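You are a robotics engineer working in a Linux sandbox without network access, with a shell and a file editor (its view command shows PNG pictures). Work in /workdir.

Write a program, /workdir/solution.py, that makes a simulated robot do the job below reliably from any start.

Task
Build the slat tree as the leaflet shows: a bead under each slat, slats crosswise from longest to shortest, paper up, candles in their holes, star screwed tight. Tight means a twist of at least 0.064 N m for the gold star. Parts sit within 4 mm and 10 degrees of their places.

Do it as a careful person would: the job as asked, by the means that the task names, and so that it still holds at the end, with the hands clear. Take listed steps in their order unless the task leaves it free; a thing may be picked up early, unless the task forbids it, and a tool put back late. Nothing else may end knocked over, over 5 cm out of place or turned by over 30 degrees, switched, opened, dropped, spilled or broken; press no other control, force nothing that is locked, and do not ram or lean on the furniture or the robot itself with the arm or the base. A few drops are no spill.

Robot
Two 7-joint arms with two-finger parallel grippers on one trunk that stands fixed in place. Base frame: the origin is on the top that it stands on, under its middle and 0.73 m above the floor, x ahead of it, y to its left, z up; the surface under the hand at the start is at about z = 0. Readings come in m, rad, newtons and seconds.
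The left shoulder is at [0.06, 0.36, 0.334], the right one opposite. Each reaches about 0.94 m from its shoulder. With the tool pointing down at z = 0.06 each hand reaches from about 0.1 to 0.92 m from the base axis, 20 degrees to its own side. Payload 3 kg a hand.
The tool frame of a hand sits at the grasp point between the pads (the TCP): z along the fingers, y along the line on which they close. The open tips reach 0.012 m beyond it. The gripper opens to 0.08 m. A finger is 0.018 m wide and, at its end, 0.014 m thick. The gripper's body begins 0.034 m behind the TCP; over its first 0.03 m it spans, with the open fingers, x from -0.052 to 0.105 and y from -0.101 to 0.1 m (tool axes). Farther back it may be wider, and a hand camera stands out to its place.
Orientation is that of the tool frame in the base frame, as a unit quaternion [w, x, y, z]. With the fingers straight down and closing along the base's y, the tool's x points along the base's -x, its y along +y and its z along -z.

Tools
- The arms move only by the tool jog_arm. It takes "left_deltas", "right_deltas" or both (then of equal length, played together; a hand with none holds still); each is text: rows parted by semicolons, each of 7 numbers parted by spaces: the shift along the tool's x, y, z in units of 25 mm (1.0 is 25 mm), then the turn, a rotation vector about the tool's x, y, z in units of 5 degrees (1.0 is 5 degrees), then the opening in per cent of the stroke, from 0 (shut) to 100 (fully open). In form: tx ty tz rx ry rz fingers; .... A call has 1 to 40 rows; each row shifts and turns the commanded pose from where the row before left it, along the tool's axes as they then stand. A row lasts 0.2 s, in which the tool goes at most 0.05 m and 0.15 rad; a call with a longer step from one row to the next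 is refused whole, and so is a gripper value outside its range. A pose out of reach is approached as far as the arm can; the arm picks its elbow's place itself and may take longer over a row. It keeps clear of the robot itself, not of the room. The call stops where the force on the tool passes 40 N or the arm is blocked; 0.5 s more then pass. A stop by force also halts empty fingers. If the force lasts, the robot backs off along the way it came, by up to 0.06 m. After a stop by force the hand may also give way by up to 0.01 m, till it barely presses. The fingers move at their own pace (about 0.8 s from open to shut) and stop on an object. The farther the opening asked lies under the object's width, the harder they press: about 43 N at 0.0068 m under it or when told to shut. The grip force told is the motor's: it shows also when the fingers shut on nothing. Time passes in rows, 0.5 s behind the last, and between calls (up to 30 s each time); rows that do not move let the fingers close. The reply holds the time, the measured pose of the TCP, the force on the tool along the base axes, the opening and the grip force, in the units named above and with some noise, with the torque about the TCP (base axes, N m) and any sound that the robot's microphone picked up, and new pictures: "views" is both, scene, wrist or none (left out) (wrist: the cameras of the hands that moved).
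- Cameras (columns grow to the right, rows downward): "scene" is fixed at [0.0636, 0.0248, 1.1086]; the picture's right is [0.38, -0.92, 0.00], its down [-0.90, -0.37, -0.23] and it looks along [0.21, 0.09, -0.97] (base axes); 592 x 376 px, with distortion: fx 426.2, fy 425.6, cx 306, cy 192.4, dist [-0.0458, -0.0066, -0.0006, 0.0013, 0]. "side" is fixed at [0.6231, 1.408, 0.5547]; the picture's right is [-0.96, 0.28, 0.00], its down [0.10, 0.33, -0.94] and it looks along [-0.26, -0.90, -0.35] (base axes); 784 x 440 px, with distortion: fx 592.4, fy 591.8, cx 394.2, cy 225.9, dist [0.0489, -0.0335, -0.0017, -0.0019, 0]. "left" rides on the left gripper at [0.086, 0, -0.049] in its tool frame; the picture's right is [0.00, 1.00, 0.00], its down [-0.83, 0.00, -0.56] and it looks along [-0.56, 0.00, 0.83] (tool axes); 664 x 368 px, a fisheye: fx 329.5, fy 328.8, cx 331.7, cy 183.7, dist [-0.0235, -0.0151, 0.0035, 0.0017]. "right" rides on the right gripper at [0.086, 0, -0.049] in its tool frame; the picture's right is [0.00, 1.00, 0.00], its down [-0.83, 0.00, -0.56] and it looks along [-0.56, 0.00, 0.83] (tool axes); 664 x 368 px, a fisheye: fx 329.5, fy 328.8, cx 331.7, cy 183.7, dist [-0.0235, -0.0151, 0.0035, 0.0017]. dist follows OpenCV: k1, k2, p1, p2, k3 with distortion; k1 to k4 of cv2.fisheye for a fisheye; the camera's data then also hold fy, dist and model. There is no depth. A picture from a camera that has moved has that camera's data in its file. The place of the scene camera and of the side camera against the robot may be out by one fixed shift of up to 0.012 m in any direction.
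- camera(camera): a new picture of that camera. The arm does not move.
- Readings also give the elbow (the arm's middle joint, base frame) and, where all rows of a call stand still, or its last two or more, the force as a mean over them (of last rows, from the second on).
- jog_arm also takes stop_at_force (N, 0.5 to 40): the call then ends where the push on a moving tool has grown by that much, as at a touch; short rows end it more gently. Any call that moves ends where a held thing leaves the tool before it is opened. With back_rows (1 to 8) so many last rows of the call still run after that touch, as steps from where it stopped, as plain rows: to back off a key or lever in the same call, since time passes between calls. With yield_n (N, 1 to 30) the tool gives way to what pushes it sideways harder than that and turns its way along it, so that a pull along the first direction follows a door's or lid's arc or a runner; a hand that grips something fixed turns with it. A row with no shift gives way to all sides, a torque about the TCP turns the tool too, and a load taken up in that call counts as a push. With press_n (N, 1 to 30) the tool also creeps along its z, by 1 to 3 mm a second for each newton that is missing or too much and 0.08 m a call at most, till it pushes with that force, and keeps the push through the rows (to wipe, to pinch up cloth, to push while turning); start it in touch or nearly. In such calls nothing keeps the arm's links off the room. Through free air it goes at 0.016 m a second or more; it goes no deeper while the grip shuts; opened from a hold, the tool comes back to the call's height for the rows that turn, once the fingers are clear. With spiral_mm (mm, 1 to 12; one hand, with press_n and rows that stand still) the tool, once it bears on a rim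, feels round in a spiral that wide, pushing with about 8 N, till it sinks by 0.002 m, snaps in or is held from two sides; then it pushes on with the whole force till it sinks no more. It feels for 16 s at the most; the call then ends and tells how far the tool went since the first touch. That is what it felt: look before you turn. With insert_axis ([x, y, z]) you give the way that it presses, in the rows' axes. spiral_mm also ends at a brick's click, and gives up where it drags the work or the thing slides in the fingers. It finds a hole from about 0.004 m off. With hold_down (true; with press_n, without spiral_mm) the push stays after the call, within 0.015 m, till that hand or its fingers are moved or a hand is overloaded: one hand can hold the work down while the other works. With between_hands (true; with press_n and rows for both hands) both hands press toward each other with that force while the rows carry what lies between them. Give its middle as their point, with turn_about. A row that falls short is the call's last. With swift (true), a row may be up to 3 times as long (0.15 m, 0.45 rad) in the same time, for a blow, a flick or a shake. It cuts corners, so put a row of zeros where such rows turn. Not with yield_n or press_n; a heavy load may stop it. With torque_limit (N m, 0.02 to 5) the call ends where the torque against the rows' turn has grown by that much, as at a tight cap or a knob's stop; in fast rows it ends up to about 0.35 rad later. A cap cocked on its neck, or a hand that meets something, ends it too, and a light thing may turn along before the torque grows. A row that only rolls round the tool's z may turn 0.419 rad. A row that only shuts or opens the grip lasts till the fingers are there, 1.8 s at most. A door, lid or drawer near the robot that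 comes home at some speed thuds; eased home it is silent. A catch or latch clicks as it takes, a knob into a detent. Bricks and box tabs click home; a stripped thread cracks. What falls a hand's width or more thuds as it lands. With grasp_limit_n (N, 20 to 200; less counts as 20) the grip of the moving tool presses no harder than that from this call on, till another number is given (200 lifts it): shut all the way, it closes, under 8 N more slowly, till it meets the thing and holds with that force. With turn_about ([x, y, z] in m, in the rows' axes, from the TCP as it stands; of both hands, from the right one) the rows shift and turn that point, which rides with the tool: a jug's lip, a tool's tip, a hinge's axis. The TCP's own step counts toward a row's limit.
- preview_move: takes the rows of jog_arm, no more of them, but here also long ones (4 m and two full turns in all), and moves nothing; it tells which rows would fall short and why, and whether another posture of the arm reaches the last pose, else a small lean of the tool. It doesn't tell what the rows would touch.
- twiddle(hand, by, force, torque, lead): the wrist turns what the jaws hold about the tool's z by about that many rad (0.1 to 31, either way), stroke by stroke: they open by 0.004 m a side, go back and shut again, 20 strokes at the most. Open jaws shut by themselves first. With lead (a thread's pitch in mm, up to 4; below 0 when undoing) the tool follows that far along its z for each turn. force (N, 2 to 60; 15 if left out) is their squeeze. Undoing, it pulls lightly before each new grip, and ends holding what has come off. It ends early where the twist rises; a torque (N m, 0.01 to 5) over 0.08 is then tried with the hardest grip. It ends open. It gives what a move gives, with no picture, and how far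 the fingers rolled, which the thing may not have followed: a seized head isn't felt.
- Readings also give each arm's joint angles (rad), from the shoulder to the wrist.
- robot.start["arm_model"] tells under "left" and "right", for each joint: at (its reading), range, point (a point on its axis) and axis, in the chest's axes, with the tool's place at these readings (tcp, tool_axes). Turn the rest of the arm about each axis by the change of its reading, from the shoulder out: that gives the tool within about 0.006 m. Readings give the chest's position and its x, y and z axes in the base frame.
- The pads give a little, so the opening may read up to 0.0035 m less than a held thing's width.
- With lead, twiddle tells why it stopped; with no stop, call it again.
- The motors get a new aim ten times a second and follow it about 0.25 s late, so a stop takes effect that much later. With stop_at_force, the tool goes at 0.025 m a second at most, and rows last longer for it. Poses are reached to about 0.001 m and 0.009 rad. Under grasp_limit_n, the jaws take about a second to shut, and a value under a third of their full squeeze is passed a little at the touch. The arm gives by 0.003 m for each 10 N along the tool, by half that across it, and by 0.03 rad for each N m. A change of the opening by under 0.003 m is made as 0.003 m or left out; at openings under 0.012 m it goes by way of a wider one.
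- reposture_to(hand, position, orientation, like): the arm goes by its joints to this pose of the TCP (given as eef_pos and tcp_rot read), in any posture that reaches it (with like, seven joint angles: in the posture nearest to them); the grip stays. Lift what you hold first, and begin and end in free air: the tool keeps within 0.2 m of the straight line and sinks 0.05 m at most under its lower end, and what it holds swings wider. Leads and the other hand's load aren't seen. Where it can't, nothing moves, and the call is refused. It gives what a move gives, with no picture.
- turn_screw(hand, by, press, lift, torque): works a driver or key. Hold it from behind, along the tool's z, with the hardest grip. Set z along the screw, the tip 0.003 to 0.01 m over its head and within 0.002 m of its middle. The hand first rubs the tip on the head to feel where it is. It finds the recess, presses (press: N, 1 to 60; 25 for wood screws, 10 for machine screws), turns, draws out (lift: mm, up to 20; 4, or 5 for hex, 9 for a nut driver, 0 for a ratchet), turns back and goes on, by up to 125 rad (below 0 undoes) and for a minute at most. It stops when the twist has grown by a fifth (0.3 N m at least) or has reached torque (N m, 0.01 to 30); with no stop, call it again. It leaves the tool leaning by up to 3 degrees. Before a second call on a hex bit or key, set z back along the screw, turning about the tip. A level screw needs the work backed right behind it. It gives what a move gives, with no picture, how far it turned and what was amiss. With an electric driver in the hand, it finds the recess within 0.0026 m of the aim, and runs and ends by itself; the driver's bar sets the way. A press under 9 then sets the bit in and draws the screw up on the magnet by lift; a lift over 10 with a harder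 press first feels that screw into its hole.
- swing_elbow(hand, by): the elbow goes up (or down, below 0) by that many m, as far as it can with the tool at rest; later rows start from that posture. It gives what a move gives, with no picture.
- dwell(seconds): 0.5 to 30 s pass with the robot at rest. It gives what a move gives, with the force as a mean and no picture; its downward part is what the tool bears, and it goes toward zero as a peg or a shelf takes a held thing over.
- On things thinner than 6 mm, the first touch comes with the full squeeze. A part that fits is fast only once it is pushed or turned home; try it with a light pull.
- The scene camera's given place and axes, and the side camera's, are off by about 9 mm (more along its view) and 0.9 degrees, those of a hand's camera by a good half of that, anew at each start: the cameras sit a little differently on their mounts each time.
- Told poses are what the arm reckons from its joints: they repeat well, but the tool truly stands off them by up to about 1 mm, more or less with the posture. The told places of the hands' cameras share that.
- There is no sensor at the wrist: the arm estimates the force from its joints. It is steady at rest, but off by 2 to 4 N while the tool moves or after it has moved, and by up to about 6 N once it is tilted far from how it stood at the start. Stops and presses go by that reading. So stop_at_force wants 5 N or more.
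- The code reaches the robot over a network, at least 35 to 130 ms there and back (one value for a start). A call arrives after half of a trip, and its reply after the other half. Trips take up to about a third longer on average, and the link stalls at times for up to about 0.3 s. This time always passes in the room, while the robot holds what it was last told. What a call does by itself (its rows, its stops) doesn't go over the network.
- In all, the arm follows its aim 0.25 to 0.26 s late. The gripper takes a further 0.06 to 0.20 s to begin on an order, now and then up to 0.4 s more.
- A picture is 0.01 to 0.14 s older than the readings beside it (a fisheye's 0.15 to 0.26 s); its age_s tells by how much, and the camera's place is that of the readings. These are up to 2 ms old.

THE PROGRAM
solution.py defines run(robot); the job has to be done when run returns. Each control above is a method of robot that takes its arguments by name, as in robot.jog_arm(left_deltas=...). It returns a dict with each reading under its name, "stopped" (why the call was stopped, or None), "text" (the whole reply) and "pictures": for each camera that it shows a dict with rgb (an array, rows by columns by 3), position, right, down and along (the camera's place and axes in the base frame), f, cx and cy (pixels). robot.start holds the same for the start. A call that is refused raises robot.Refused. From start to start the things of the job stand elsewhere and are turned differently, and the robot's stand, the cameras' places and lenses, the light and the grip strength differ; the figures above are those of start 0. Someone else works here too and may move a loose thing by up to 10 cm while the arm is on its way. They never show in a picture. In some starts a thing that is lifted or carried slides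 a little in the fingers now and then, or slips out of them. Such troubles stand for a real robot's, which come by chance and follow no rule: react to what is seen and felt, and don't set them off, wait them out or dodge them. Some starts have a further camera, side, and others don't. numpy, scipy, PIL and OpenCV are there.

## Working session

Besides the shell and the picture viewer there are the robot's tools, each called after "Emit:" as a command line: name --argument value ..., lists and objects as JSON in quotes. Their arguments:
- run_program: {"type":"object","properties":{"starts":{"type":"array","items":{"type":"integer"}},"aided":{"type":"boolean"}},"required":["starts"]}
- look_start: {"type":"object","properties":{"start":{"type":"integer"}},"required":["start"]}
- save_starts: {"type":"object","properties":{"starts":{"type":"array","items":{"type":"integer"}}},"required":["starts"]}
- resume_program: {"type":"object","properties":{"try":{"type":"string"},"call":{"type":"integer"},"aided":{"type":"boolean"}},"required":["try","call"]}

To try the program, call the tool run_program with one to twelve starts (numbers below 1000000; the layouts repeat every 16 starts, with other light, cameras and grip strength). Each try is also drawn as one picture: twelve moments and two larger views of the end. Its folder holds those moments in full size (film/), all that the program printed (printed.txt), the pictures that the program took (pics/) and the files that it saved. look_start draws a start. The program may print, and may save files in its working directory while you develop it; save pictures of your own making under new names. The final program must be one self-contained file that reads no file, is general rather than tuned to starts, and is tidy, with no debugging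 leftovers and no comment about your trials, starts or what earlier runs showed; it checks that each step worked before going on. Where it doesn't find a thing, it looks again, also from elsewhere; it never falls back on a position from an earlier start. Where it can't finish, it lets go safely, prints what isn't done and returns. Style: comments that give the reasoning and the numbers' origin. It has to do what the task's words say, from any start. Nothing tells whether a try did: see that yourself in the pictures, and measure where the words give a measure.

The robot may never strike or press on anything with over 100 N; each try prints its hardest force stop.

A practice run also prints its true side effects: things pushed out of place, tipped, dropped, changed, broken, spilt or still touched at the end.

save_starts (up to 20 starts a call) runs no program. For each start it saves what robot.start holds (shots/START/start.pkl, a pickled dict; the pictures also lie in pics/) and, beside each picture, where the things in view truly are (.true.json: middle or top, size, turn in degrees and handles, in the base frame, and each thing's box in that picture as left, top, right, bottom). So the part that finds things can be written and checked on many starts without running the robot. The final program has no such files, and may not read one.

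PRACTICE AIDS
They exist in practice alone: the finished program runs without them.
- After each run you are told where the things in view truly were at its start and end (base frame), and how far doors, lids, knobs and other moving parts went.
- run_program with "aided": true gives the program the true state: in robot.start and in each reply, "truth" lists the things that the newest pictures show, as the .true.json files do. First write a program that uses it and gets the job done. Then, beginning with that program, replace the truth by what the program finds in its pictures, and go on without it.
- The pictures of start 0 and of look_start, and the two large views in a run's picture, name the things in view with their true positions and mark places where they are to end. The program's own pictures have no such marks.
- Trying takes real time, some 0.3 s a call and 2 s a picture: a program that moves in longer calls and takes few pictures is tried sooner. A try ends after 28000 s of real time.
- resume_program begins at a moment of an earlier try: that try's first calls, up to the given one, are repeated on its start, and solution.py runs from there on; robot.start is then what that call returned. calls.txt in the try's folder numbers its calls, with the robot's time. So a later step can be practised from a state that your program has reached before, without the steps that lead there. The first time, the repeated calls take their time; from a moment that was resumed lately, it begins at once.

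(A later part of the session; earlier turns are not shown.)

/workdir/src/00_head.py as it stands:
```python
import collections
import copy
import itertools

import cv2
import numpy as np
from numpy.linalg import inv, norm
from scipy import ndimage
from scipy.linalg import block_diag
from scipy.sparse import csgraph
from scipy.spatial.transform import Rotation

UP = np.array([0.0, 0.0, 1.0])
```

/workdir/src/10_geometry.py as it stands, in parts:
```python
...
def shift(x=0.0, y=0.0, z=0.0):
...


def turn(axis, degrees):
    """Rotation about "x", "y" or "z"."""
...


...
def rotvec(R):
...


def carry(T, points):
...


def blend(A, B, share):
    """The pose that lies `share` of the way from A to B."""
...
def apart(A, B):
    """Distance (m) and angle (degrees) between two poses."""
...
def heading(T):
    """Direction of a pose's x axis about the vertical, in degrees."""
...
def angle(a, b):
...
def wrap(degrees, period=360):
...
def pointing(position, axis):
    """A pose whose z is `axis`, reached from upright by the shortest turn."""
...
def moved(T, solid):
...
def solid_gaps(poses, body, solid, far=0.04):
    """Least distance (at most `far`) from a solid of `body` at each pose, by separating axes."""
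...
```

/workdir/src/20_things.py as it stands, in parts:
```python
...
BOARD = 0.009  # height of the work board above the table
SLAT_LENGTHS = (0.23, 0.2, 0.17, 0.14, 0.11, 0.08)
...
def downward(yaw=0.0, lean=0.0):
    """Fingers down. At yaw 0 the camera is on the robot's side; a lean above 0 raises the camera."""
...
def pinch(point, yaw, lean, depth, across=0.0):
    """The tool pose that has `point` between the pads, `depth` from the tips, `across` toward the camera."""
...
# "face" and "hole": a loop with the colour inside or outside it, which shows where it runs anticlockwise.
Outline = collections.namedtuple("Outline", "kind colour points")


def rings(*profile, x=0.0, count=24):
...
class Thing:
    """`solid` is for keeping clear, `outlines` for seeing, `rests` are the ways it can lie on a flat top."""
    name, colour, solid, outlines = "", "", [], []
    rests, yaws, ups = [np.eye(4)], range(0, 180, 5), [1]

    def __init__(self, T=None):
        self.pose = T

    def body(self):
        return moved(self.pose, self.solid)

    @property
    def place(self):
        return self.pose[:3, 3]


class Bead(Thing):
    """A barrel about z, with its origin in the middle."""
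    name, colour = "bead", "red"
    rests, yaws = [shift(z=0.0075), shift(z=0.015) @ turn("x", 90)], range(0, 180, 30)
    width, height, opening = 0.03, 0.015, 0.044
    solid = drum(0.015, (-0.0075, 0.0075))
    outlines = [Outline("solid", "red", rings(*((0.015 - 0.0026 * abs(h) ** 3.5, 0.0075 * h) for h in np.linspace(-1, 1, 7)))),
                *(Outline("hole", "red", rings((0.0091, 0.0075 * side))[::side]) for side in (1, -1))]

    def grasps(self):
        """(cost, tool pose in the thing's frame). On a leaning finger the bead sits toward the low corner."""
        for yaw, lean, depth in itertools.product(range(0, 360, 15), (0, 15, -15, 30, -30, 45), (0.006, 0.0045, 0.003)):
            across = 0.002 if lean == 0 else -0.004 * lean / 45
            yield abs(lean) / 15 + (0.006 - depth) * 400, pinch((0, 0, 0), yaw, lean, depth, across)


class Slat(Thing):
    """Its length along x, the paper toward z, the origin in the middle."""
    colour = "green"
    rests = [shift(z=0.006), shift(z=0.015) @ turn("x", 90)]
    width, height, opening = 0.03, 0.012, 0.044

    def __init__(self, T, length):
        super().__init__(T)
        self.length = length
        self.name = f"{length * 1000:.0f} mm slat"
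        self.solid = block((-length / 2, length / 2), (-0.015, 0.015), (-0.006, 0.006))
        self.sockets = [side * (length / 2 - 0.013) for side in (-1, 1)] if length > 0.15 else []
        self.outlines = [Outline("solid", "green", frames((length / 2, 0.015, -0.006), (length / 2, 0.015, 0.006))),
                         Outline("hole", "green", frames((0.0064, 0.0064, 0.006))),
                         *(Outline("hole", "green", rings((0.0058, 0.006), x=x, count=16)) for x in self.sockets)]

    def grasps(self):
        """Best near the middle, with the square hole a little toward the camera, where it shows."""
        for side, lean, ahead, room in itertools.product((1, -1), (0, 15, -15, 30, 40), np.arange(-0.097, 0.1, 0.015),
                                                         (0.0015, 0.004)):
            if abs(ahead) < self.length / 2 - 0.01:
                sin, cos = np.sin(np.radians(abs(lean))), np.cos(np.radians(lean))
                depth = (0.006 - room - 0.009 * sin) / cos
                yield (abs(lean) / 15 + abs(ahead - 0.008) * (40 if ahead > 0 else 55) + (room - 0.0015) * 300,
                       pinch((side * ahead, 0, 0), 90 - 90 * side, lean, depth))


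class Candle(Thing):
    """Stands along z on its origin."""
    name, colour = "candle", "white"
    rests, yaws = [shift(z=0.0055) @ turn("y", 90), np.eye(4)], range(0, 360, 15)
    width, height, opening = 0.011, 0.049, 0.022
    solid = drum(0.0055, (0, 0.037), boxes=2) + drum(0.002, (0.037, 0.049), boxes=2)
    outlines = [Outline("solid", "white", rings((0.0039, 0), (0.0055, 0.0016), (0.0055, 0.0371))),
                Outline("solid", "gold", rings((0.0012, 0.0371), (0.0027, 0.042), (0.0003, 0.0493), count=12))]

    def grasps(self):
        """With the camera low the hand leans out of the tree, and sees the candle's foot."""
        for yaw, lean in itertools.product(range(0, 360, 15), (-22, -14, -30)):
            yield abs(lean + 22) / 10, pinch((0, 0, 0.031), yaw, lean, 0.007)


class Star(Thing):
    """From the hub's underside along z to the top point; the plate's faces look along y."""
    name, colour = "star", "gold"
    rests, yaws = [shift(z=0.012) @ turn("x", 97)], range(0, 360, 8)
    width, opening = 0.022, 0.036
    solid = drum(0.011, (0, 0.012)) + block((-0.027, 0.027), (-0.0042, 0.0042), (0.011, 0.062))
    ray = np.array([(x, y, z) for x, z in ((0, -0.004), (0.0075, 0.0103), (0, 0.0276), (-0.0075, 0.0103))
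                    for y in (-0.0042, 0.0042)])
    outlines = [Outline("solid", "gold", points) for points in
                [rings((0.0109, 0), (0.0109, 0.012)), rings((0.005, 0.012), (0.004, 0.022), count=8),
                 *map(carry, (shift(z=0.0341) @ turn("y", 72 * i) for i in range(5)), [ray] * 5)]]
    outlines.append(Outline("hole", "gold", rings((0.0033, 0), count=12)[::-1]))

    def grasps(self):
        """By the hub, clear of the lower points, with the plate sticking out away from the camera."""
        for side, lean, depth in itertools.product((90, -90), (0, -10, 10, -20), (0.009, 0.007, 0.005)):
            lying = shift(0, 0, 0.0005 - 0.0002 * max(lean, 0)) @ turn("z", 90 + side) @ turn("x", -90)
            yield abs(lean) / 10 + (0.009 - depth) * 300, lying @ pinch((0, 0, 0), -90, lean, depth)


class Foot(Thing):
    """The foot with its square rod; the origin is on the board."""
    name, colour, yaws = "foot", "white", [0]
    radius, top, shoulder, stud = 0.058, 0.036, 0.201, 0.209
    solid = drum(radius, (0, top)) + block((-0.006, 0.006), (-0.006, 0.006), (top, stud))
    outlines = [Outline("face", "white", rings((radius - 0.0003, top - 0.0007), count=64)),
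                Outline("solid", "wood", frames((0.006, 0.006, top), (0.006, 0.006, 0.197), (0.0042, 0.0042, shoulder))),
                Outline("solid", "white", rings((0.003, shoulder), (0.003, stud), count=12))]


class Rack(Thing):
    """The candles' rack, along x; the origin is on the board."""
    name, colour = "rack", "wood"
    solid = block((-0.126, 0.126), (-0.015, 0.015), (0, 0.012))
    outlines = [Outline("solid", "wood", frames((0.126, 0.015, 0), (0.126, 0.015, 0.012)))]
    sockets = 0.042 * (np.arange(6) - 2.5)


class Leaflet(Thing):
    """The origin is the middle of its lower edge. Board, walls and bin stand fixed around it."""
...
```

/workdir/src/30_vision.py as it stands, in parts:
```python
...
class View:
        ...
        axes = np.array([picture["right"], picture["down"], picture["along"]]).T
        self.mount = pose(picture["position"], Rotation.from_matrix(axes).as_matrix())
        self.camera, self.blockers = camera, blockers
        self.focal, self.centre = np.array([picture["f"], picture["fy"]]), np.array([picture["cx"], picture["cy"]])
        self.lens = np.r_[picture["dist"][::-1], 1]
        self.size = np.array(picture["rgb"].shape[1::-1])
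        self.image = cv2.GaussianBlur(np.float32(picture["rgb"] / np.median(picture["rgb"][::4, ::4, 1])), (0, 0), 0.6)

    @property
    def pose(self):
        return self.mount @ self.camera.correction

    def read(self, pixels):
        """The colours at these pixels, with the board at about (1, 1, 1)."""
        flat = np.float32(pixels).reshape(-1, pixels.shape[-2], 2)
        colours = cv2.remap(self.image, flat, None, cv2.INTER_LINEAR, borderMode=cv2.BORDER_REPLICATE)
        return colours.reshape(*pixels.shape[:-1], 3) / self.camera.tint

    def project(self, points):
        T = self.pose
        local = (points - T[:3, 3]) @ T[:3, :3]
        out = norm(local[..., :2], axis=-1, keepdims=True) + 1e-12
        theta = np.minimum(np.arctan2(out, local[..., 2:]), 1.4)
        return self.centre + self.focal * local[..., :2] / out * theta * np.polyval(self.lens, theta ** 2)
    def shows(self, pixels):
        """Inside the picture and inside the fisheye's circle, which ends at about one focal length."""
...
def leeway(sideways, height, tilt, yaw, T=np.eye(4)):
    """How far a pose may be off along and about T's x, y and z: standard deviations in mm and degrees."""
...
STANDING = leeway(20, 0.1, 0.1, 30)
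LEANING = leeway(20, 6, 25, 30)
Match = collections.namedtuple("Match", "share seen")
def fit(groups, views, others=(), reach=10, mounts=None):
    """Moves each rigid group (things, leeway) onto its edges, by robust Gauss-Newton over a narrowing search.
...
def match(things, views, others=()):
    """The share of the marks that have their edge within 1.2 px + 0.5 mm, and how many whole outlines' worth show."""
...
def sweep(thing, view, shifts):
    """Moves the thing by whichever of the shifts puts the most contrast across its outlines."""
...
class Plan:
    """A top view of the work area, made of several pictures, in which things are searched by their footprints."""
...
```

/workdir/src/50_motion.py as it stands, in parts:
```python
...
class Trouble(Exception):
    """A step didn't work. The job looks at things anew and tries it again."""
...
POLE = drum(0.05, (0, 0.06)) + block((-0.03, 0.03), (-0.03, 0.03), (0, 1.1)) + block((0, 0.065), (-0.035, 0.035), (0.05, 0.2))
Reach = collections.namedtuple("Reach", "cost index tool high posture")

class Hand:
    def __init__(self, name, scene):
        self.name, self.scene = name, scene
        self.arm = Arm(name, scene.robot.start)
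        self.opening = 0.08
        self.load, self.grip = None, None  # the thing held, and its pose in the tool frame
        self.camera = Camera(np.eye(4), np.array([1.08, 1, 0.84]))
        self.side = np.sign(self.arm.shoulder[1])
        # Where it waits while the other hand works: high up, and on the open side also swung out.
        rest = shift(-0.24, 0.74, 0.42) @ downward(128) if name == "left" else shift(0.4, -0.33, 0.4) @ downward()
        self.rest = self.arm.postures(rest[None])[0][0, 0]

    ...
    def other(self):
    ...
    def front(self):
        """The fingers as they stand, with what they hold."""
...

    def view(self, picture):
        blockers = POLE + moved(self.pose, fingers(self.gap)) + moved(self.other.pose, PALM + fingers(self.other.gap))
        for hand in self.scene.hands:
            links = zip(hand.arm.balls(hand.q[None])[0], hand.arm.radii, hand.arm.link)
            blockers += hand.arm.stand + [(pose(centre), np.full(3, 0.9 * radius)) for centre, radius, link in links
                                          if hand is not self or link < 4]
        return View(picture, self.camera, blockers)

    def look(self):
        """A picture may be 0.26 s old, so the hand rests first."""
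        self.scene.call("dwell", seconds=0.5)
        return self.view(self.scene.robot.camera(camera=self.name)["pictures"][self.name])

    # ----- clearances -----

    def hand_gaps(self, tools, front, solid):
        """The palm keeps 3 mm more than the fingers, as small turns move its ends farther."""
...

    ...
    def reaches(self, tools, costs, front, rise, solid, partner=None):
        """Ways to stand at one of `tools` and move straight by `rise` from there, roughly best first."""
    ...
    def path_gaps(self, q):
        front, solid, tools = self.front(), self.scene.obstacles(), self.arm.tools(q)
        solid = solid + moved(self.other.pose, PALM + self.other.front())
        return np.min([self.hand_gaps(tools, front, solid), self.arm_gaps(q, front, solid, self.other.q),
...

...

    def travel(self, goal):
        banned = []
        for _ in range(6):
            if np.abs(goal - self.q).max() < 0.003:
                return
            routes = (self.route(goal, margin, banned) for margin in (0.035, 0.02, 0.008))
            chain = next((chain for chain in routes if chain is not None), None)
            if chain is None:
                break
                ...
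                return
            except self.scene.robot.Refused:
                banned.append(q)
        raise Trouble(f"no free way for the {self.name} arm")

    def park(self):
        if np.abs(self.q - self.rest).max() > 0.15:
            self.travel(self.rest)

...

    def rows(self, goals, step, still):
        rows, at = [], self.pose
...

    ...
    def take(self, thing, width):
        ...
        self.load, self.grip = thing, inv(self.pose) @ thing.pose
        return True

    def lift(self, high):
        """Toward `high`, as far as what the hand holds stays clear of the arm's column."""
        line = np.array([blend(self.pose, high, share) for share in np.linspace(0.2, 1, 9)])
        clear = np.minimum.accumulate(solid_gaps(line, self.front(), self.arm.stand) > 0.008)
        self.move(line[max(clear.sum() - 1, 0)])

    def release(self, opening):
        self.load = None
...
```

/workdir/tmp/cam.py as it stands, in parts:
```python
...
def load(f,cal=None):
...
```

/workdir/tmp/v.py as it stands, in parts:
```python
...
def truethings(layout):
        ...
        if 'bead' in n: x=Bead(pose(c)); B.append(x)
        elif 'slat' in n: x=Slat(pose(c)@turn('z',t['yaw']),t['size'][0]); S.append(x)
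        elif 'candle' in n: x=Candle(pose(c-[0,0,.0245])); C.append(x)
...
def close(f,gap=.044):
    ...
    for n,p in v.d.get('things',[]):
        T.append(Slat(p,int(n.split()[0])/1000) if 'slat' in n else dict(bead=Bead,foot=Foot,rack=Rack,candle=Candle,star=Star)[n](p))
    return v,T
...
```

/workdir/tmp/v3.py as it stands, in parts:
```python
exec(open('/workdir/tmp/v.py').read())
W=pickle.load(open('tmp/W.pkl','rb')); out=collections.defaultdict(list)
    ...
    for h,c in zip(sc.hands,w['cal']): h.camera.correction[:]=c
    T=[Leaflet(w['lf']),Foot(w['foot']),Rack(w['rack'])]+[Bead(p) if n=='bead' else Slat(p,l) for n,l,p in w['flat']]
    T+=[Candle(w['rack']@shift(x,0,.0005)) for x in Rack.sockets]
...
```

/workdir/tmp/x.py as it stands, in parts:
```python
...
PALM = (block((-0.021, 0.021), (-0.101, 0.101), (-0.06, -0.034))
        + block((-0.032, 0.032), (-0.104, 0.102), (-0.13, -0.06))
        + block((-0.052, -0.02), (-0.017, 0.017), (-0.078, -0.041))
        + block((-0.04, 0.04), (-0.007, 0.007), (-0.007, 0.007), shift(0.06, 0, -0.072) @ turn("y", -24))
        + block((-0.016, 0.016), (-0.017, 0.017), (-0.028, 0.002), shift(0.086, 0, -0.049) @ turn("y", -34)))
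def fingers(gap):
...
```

```bash
cd /workdir
python - <<'E'
s=open('src/20_things.py').read()
s=s.replace('''    """`solid` is for keeping clear, `outlines` for seeing, `rests` are the ways it can lie on a flat top."""
    name, colour, solid, outlines = "", "", [], []
    rests, yaws, ups = [np.eye(4)], range(0, 180, 5), [1]
''','''    name, colour = "", ""
    solid, outlines = [], []  # for keeping clear of it, and for seeing it
    sure = 0.55  # the share of its outlines that tells it from look-alikes; the thing itself shows about 0.1 more
    rests, yaws = [np.eye(4)], range(0, 180, 5)  # the ways it can lie on a flat top, and the turns to search
''')
s=s.replace('''    @property
    def place(self):
        return self.pose[:3, 3]
''','''    @property
    def place(self):
        return self.pose[:3, 3]

    def serves(self, grasp):
        """Whether it can be put in its place from this grasp."""
        return True
''')
s=s.replace('''    name, colour = "bead", "red"
''','''    name, colour, sure = "bead", "red", 0.8
''').replace("width, height, opening = 0.03, 0.015, 0.044","opening = 0.044").replace("width, height, opening = 0.03, 0.012, 0.044","opening = 0.044").replace("width, height, opening = 0.011, 0.049, 0.022","opening = 0.022").replace("width, opening = 0.022, 0.036","opening = 0.036")
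s=s.replace('''        """(cost, tool pose in the thing's frame). On a leaning finger the bead sits toward the low corner."""
        for yaw, lean, depth in itertools.product(range(0, 360, 15), (0, 15, -15, 30, -30, 45), (0.006, 0.0045, 0.003)):
            across = 0.002 if lean == 0 else -0.004 * lean / 45
            yield abs(lean) / 15 + (0.006 - depth) * 400, pinch((0, 0, 0), yaw, lean, depth, across)
''','''        """On a leaning finger the bead sits toward the low corner."""
        for yaw, lean, depth in itertools.product(range(0, 360, 15), (0, 15, -15, 30, -30, 45, -50), (0.006, 0.0045, 0.003)):
            across = 0.002 if lean == 0 else -0.004 * lean / 45
            yield Grasp(abs(lean) / 15 + (0.006 - depth) * 400, pinch((0, 0, 0), yaw, lean, depth, across), 0.03)
''')
s=s.replace('''    colour = "green"
''','''    colour, sure = "green", 0.72
''')
s=s.replace('''                yield (abs(lean) / 15 + abs(ahead - 0.008) * (40 if ahead > 0 else 55) + (room - 0.0015) * 300,
                       pinch((side * ahead, 0, 0), 90 - 90 * side, lean, depth))''','''                cost = abs(lean) / 15 + abs(ahead - 0.008) * (40 if ahead > 0 else 55) + (room - 0.0015) * 300
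                yield Grasp(cost, pinch((side * ahead, 0, 0), 90 - 90 * side, lean, depth), 0.03)''')
s=s.replace("yield abs(lean + 22) / 10, pinch((0, 0, 0.031), yaw, lean, 0.007)","yield Grasp(abs(lean + 22) / 10, pinch((0, 0, 0.031), yaw, lean, 0.007), 0.011)")
s=s.replace('''    name, colour = "star", "gold"
''','''    name, colour, sure = "star", "gold", 0.64
''')
s=s.replace('''        """By the hub, clear of the lower points, with the plate sticking out away from the camera."""
''','''        """Lying, it can only be taken by the hub, with the plate sticking out away from the camera."""
''')
s=s.replace('''            yield abs(lean) / 10 + (0.009 - depth) * 300, lying @ pinch((0, 0, 0), -90, lean, depth)
''','''            yield Grasp(abs(lean) / 10 + (0.009 - depth) * 300, lying @ pinch((0, 0, 0), -90, lean, depth), 0.022)
        for yaw in (0, 180):
            yield Grasp(0, pinch((0, 0, 0.039), yaw, 0, 0.007), 0.01)

    def serves(self, grasp):
        """Only from the top, by the plate's faces, can the wrist screw it on."""
        return angle(grasp[:3, 2], -UP) < 20
''')
s=s.replace('''    name, colour, yaws = "foot", "white", [0]
''','''    name, colour, sure, yaws = "foot", "white", 0.7, [0]
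''').replace('''    name, colour = "rack", "wood"
''','''    name, colour, sure = "rack", "wood", 0.45
''')
s=s.replace('''Outline = collections.namedtuple("Outline", "kind colour points")
''','''Outline = collections.namedtuple("Outline", "kind colour points")
Grasp = collections.namedtuple("Grasp", "cost tool width")  # the tool's pose is in the thing's frame
''')
s=s.replace('''    def __init__(self, T, length):
        super().__init__(T)''','''    def __init__(self, length, T=None):
        super().__init__(T)''')
for o in ('    opening = 0.044\n','    opening = 0.022\n','    opening = 0.036\n'): s=s.replace(o,'')
open('src/20_things.py','w').write(s)

s=open('src/50_motion.py').read()
s=s.replace('''Reach = collections''','''CAMERA = shift(0.086, 0, -0.049) @ turn("y", -34)  # in the tool frame; it looks along its z
SPARE = 0.013  # the fingers open this much wider than what they take or let go
Reach = collections''')
s=s.replace("self.load, self.grip = None, None  # the thing held, and its pose in the tool frame","self.load, self.grip, self.width = None, None, 0.0  # the thing held, its pose in the tool frame, its width")
s=s.replace('''    # ----- clearances -----
''','''    def look_at(self, target, distance, yaw, lean, avoid=()):
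        """A picture of the target from about that side, or None if the arm can't get there."""
        changes = list(itertools.product((0, 20, -20, 40, -40), (0, 10, -10)))
        cameras = [downward(yaw + a, lean + b) @ CAMERA for a, b in changes]
        tools = np.array([pose(target - distance * T[:3, 2], T[:3, :3]) @ inv(CAMERA) for T in cameras])
        solid = self.scene.obstacles() + self.other.shape() + list(avoid)
        costs = [abs(a) / 20 + abs(b) / 10 for a, b in changes]
        reach = next(self.reaches(tools, costs, self.front(), np.zeros(3), solid, self.other.q), None)
        if reach and self.travel(reach.posture):
            return self.look()
        return None

    # ----- clearances -----
''')
s=s.replace('''    def view(self, picture):''','''    def shape(self):
        return moved(self.pose, PALM + self.front())

    def view(self, picture):''')
s=s.replace("solid = solid + moved(self.other.pose, PALM + self.other.front())","solid = solid + self.other.shape()")
s=s.replace('''    def travel(self, goal):
        banned = []
        for _ in range(6):
            if np.abs(goal - self.q).max() < 0.003:
                return
''','''    def travel(self, goal):
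        """Goes to a posture, and tells whether there was a free way."""
        banned = []
        for _ in range(6):
            if np.abs(goal - self.q).max() < 0.003:
                return True
''').replace('''                return
            except self.scene.robot.Refused:
                banned.append(q)
        raise Trouble(f"no free way for the {self.name} arm")
''','''                return True
            except self.scene.robot.Refused:
                banned.append(q)
        return False

    def go(self, goal):
        if not self.travel(goal):
            raise Trouble(f"no free way for the {self.name} arm")
''').replace("            self.travel(self.rest)","            self.go(self.rest)")
a=s.index('    def rows(self')
s=s[:a]+'''    def rows(self, goals, step, degrees):
        rows, at = [], self.pose
        for goal in goals:
            start, count = at, int(max(np.divide(apart(at, goal), (step, degrees)))) + 1
            for share in np.arange(1, count + 1) / count:
                local = inv(at) @ blend(start, goal, share)
                rows.append([*local[:3, 3] / 0.025, *np.degrees(rotvec(local)) / 5])
                at = at @ local
        return "; ".join(" ".join(f"{value:.5f}" for value in [*row, self.opening / 0.0008]) for row in rows or [[0] * 6])

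    def move(self, *goals, step=0.015, degrees=8, **options):
        """Straight through the goals, so far in each row; tells why it stopped short, if it did."""
        stopped = self.scene.call("jog_arm", **{f"{self.name}_deltas": self.rows(goals, step, degrees)}, views="none", **options)
        self.follow()
        return stopped

    def set_fingers(self, opening):
        if opening != self.opening:
            self.opening = opening
            self.move()

    def follow(self):
        """What the hand holds goes with it, unless it has left the fingers."""
        if self.load:
            self.load.pose = self.pose @ self.grip
            if self.gap < 0.004 or "left the tool" in (self.scene.readings["stopped"] or ""):
                lost, self.load.pose, self.load = self.load, None, None
                raise Trouble(f"the {lost.name} slipped out of the fingers")

    def take(self, thing, width):
        """Shuts the fingers, and tells by their gap whether they have it; the pads give by up to 3.5 mm."""
        self.set_fingers(0.0)
        if not width - 0.004 < self.gap < width + 0.002:
            self.set_fingers(width + SPARE)
            return False
        self.load, self.grip, self.width = thing, inv(self.pose) @ thing.pose, width
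        return True

    def lift(self, high):
        """Toward `high`, as far as what the hand holds stays clear of the arm's column."""
        line = np.array([blend(self.pose, high, share) for share in np.linspace(0.2, 1, 9)])
        clear = np.minimum.accumulate(solid_gaps(line, self.front(), self.arm.stand) > 0.008)
        self.move(line[max(clear.sum() - 1, 0)])

    def release(self, spare=SPARE):
        self.load = None
        self.set_fingers(self.width + spare)
'''
open('src/50_motion.py','w').write(s)
for f in ('tmp/v.py','tmp/v3.py'):
    s=open(f).read().replace("Slat(pose(c)@turn('z',t['yaw']),t['size'][0])","Slat(t['size'][0],pose(c)@turn('z',t['yaw']))").replace("Slat(p,int(n.split()[0])/1000)","Slat(int(n.split()[0])/1000,p)").replace("Slat(p,l)","Slat(l,p)"); open(f,'w').write(s)
E
cat > src/60_scene.py <<'E'


# ---------------------------------------------------------------------------------------------
# Where things are
# ---------------------------------------------------------------------------------------------

MOUNTS = leeway(6, 6, 0.5, 0.5)  # the data sheet's play of a hand camera on its mount
SEATED = leeway(1, 0.7, 1, 3)  # a part's play on the rod


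class Scene:
    """The robot's latest readings and what is known of the things. A thing without a pose is missing."""

    def __init__(self, robot):
        self.robot, self.readings = robot, robot.start
        self.hands = [Hand(name, self) for name in ("left", "right")]
        self.leaflet, self.foot, self.rack, self.star = Leaflet(), Foot(), Rack(), Star()
        self.beads, self.candles = [Bead() for _ in range(6)], [Candle() for _ in range(6)]
        self.slats = [Slat(length) for length in SLAT_LENGTHS]
        self.everything = [self.foot, self.rack, *self.slats, *self.beads, self.star, *self.candles]
        self.stack = []  # the beads and slats on the rod, from the bottom up
        self.lit = {}  # the candle in each hole, by (slat, the hole's x)
        self.calibrated = False

    def call(self, method, **arguments):
        self.readings = getattr(self.robot, method)(**arguments)
        return self.readings["stopped"]

    def holder(self, thing):
        return next((hand for hand in self.hands if hand.load is thing), None)

    def known(self):
        return [thing for thing in (self.leaflet, *self.everything) if thing.pose is not None]

    def missing(self):
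        return [thing for thing in self.everything if thing.pose is None]

    def star_is_on(self):
        return self.star.pose is not None and self.on_rod(self.star, Foot.stud - 0.001)

    def on_rod(self, thing, below):
        local = inv(self.foot.pose) @ thing.pose
        return norm(local[:2, 3]) < 0.004 and local[2, 3] < below

    def tree(self):
        return [self.foot, *self.stack, *self.lit.values(), *[self.star] * self.star_is_on()]

    def spare(self, things):
        """Those that are found and not yet on the tree; first what a hand holds, then the nearest to the tree."""
        things = [thing for thing in things if thing.pose is not None and thing not in self.tree()]
        return sorted(things, key=lambda thing: (not self.holder(thing), norm(thing.place - self.foot.place)))

    def seat(self, level):
        """The place of the stack's part number `level`. The longest slat lies left to right, as the leaflet shows."""
        height = Foot.top + 0.027 * (level // 2) + (0.021 if level % 2 else 0.0075)
        return self.foot.pose @ shift(z=height) @ turn("z", 90 + 90 * (level // 2))

    def holes(self):
        return [(slat, x) for slat in self.slats for x in slat.sockets]

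    def ground(self):
        return moved(self.leaflet.pose, Leaflet.ground)

    def obstacles(self, skip=()):
        things = [thing for thing in self.known() if thing not in skip and not self.holder(thing)]
        return POLE + moved(self.leaflet.pose, Leaflet.room) + [box for thing in things for box in thing.body()]

    # ----- things in pictures -----

    def confirm(self, thing, views, spread, reach=10):
        """Fits a thing near where it should be. If it doesn't show there, its pose stays as it was."""
        before = thing.pose
        fit([([thing], spread)], views, self.known(), reach)
        found = match([thing], views, self.known())
        if found.share < thing.sure - 0.1 or found.seen < 0.1:
            thing.pose = before
        return thing.pose is not before

    def confirm_tree(self, views):
        """Fits the foot with its rod; what is on it goes along."""
        before, parts = self.foot.pose, [part for part in self.tree()[1:] if not self.holder(part)]
        if not self.confirm(self.foot, views, leeway(5, 0.1, 0.1, 1 if self.stack else 3), reach=6):
            raise Trouble("the tree isn't where it was")
        for part in parts:
            part.pose = self.foot.pose @ inv(before) @ part.pose

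    def choose(self, thing, seeds, views, spread):
        """Takes the seed from which the thing fits best without lying in something else, if it fits well."""
        best, winner = thing.sure, None
        for thing.pose in seeds:
            fit([([thing], spread)], views, self.known())
            found = match([thing], views, self.known())
            if found.share > best and found.seen > 0.5 and not self.overlaps(thing):
                best, winner = found.share, thing.pose
                if best > thing.sure + 0.1:
                    break
        thing.pose = winner
        return winner is not None

    def overlaps(self, thing):
        """By more than the solids' coarseness. The rod goes through things, and candles stand in their holes."""
        skip = [thing, self.foot, self.rack, *self.slats * isinstance(thing, Candle), *self.candles * (thing is self.rack)]
        if thing in (self.leaflet, self.foot):
            return False
        return solid_gaps(thing.pose[None], thing.solid, self.obstacles(skip) + self.ground())[0] < -0.006

    def settle(self, thing, views):
        """What lies nearly flat on board or table is taken to lie flat, which makes its place surer."""
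        for ground, rest in itertools.product((BOARD, 0), thing.rests):
            normal = thing.pose[:3, :3] @ rest[2, :3]
            if not isinstance(thing, Star) and angle(normal, UP) < 5 and abs(thing.place[2] - ground - rest[2, 3]) < 0.002:
                thing.pose = pose((*thing.place[:2], ground + rest[2, 3]), pointing(UP, normal)[:3, :3].T @ thing.pose[:3, :3])
                fit([([thing], STANDING)], views, self.known(), reach=3)
                return STANDING
        return LEANING

    def search(self, thing, views):
        """Poses on board and table where something of the thing's colour and footprint shows."""
        solid = self.obstacles([thing])
        for rest in thing.rests:
            height = BOARD + carry(rest, thing.outlines[0].points)[:, 2].mean()
            for T in Plan(views, self.leaflet, thing.colour, height, solid).search(thing, rest, 6):
                yield shift(z=BOARD) @ T

    def find_foot(self, views):
        """If someone has moved the tree, its parts have gone along. The rod's square repeats every 90 degrees."""
        if self.foot.pose is None:
            before, parts = np.eye(4), []
        else:
            before, parts = self.foot.pose, [part for part in self.tree()[1:] if not self.holder(part)]
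            with contextlib.suppress(Trouble):
                return self.confirm_tree(views)
        local = [inv(before) @ part.pose for part in parts]
        for thing in (self.foot, *parts):
            thing.pose = None
        best, winner = 0.5, before if parts else None
        for seed, yaw in itertools.product(list(self.search(self.foot, views))[:3], range(-80, 100, 20) if parts else (0, 30, -30)):
            self.foot.pose = seed @ turn("z", heading(before) + yaw)
            for part, T in zip(parts, local):
                part.pose = self.foot.pose @ T
            fit([([self.foot, *parts], STANDING)], views, self.known())
            share = match([self.foot, *parts], views, self.known()).share
            if share > best + 0.01:
                best, winner = share, self.foot.pose
        self.foot.pose = winner
        for part, T in zip(parts, local):
            part.pose = winner @ T
        if best == 0.5:
            raise Trouble("the tree's foot isn't to be seen")

    def other_places(self, thing):
        """Where a missing thing may be apart from the ground: on the rod, or in a hole."""
        if isinstance(thing, Candle):
            racked = [] if self.rack.pose is None else [self.rack.pose @ shift(x, 0, 0.0005) for x in Rack.sockets]
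            return racked + [slat.pose @ shift(x) for slat, x in self.holes() if slat in self.stack]
        if thing is self.star and len(self.stack) == 12:
            return [self.foot.pose @ shift(z=z) @ turn("z", yaw) for z in (0.2, 0.205) for yaw in range(0, 180, 20)]
        if thing in self.next_parts():
            seat = self.seat(len(self.stack))
            return [shift(z=z) @ seat for z in np.arange(0, BOARD + Foot.stud + 0.01 - seat[2, 3], 0.012)]
        return []

    def next_parts(self):
        level = len(self.stack)
        return [] if level == 12 else [self.slats[level // 2]] if level % 2 else self.beads

    def review(self, views):
        """Checks each thing that isn't held or locked on the rod, and searches for those that are missing."""
        self.find_foot(views)
        free = [thing for thing in self.everything[1:] if thing not in self.stack and not self.holder(thing)]
        spreads = {thing: STANDING if thing is self.rack else UPRIGHT if thing in self.candles else LEANING for thing in free}
        for thing in free:
            if thing.pose is not None:
                self.choose(thing, [thing.pose], views, spreads[thing])
        for thing in free:
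            if thing.pose is None and not self.choose(thing, self.other_places(thing), views, UPRIGHT):
                self.choose(thing, self.search(thing, views), views, STANDING if thing is self.rack else LEANING)
        groups = [([thing], self.settle(thing, views)) for thing in self.spare(free) if thing not in (self.rack, *self.candles)]
        if not self.calibrated:
            fit([([self.foot], STANDING), *groups], views, self.known(), reach=4, mounts=MOUNTS)
            self.calibrated = True
            self.review(views)
        self.take_stock()

    def take_stock(self):
        """Counts as placed what is within the task's 4 mm and 10 degrees of its place."""
        seat = self.seat(len(self.stack))
        for part in self.spare(self.next_parts()):
            turned = 0 if isinstance(part, Bead) else abs(wrap(heading(part.pose) - heading(seat), 180))
            if norm(part.place - seat[:3, 3]) < 0.004 and max(angle(part.pose[:3, 2], UP), turned) < 10 and not self.holder(part):
                self.stack.append(part)
                break
        candles = [candle for candle in self.candles if candle.pose is not None and not self.holder(candle)]
        self.lit = {(slat, x): candle for (slat, x), candle in itertools.product(self.holes(), candles) if slat in self.stack
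                    and norm(candle.place - carry(slat.pose, (x, 0, 0))) < 0.003 and angle(candle.pose[:3, 2], UP) < 10}

    # ----- looking around -----

    def find_leaflet(self):
        """From high up, above the tallest thing. The leaflet tells where board and walls are."""
        for hand in self.hands:
            hand.move(shift(0.42, hand.pose[1, 3], 0.42) @ downward(), step=0.04)
        shifts = np.array(list(itertools.product(np.arange(-0.12, 0.14, 0.008), np.arange(-0.3, 0.3, 0.008), [0])))
        views, seeds = [], []
        for x, y in ((0.33, 0.3), (0.4, 0.16), (0.3, 0.42)):
            for hand in self.hands:
                hand.move(shift(x, hand.side * y, 0.42) @ downward(), step=0.04)
                views.append(hand.look())
            for view in views[-2:]:
                self.leaflet.pose = shift(0.5, view.pose[1, 3], BOARD)
                sweep(self.leaflet, view, shifts)
                fit([([self.leaflet], STANDING)], [view])
                seeds.append((match([self.leaflet], [view]), self.leaflet.pose))
            found, self.leaflet.pose = max(seeds, key=lambda seed: seed[0].share * seed[0].seen)
            if found.share > 0.4 and found.seen > 0.5:
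                return views
        self.leaflet.pose = None
        raise Trouble("the leaflet isn't to be seen")

    def calibrate(self, views):
        """A first fit of the cameras' mounts, on the leaflet; and their colour casts, by the board's middle colour."""
        fit([([self.leaflet], STANDING)], views, reach=24, mounts=MOUNTS)
        board = carry(self.leaflet.pose, list(itertools.product(np.arange(-0.33, 0, 0.02), np.arange(-0.42, 0.42, 0.02), [0])))
        for hand in self.hands:
            seen = [(view, view.project(board)) for view in views if view.camera is hand.camera]
            colours = np.concatenate([view.read(pixels)[view.shows(pixels)] for view, pixels in seen])
            hand.camera.tint[:] *= np.median(colours / colours[:, 1:2], axis=0)

    def survey(self):
        """Each hand looks at its half of the board from four sides; then, for what is missing, from elsewhere."""
        views = self.find_leaflet() if self.leaflet.pose is None else []
        rounds = ([(-0.2, 0.2, 0.42, *side) for side in ((0, 30), (80, 10), (160, 20), (-80, 25))],
                  [(-0.4, 0.1, 0.4, 0, 40), (-0.4, 0.45, 0.4, 0, 30), (0, 0.42, 0.38, 40, 20), (-0.17, 0.08, 0.36, 90, -10)])
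        for looks in rounds:
            for hand in self.hands:
                hand.other.park()
                for x, y, distance, yaw, lean in looks:
                    views.append(hand.look_at(carry(self.leaflet.pose, (x, hand.side * y, 0)), distance, hand.side * yaw, lean))
            views = [view for view in views if view]
            if not self.calibrated:
                self.calibrate(views)
            self.review(views)
            if not self.missing():
                return
E
sed -i 's/^import copy$/import contextlib\nimport copy/' src/00_head.py
sed -i 's/^LEANING = leeway(20, 6, 25, 30)$/UPRIGHT = leeway(3, 2, 2, 10)\nLEANING = leeway(20, 6, 25, 30)/' src/30_vision.py
cat > tmp/v1.py <<'E'
exec(open('/workdir/tmp/v.py').read())
W=pickle.load(open('tmp/W.pkl','rb'))
for s in [int(a) for a in sys.argv[1:]] or W:
    sc,V=survey(s); views=list(V.values()); t0=time.time()
    shifts = np.array(list(itertools.product(np.arange(-0.12, 0.14, 0.008), np.arange(-0.3, 0.3, 0.008), [0]))); seeds=[]
    for view in views[:2]:
        sc.leaflet.pose = shift(0.5, view.pose[1, 3], BOARD); sweep(sc.leaflet, view, shifts); fit([([sc.leaflet], STANDING)], [view]); seeds.append((match([sc.leaflet], [view]), sc.leaflet.pose))
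    print(s,[('%.2f/%.2f'%m,T[:2,3]) for m,T in seeds])
    _,sc.leaflet.pose=max(seeds, key=lambda seed: seed[0].share * seed[0].seen)
    sc.calibrate(views); sc.review(views)
    B,S,C=truethings(s%16); e=[]
    for t in B+S+C:
        f=min((x for x in sc.known() if x.name==t.name),key=lambda x:norm(x.place-t.place)); e.append('%.1f/%.0f'%(norm(f.place-t.place)*1000,angle(f.pose[:3,2],UP)-t.true['tilt']))
    print('  %.0fs'%(time.time()-t0),[t.name for t in sc.missing()],*e,'foot %.1f'%heading(sc.foot.pose),len(sc.stack),len(sc.lit))
E
python tmp/v1.py
```

```text
0 [('0.62/0.80', array([0.54, 0.23])), ('0.41/0.89', array([0.52, 0.  ]))]Traceback (most recent call last):
  File "/workdir/tmp/v1.py", line 10, in <module>
    sc.calibrate(views); sc.review(views)
                         ~~~~~~~~~^^^^^^^
  File "<string>", line 1105, in review
  File "<string>", line 977, in spare
  File "<string>", line 973, in tree
TypeError: can't multiply sequence by non-int of type 'numpy.bool'
```

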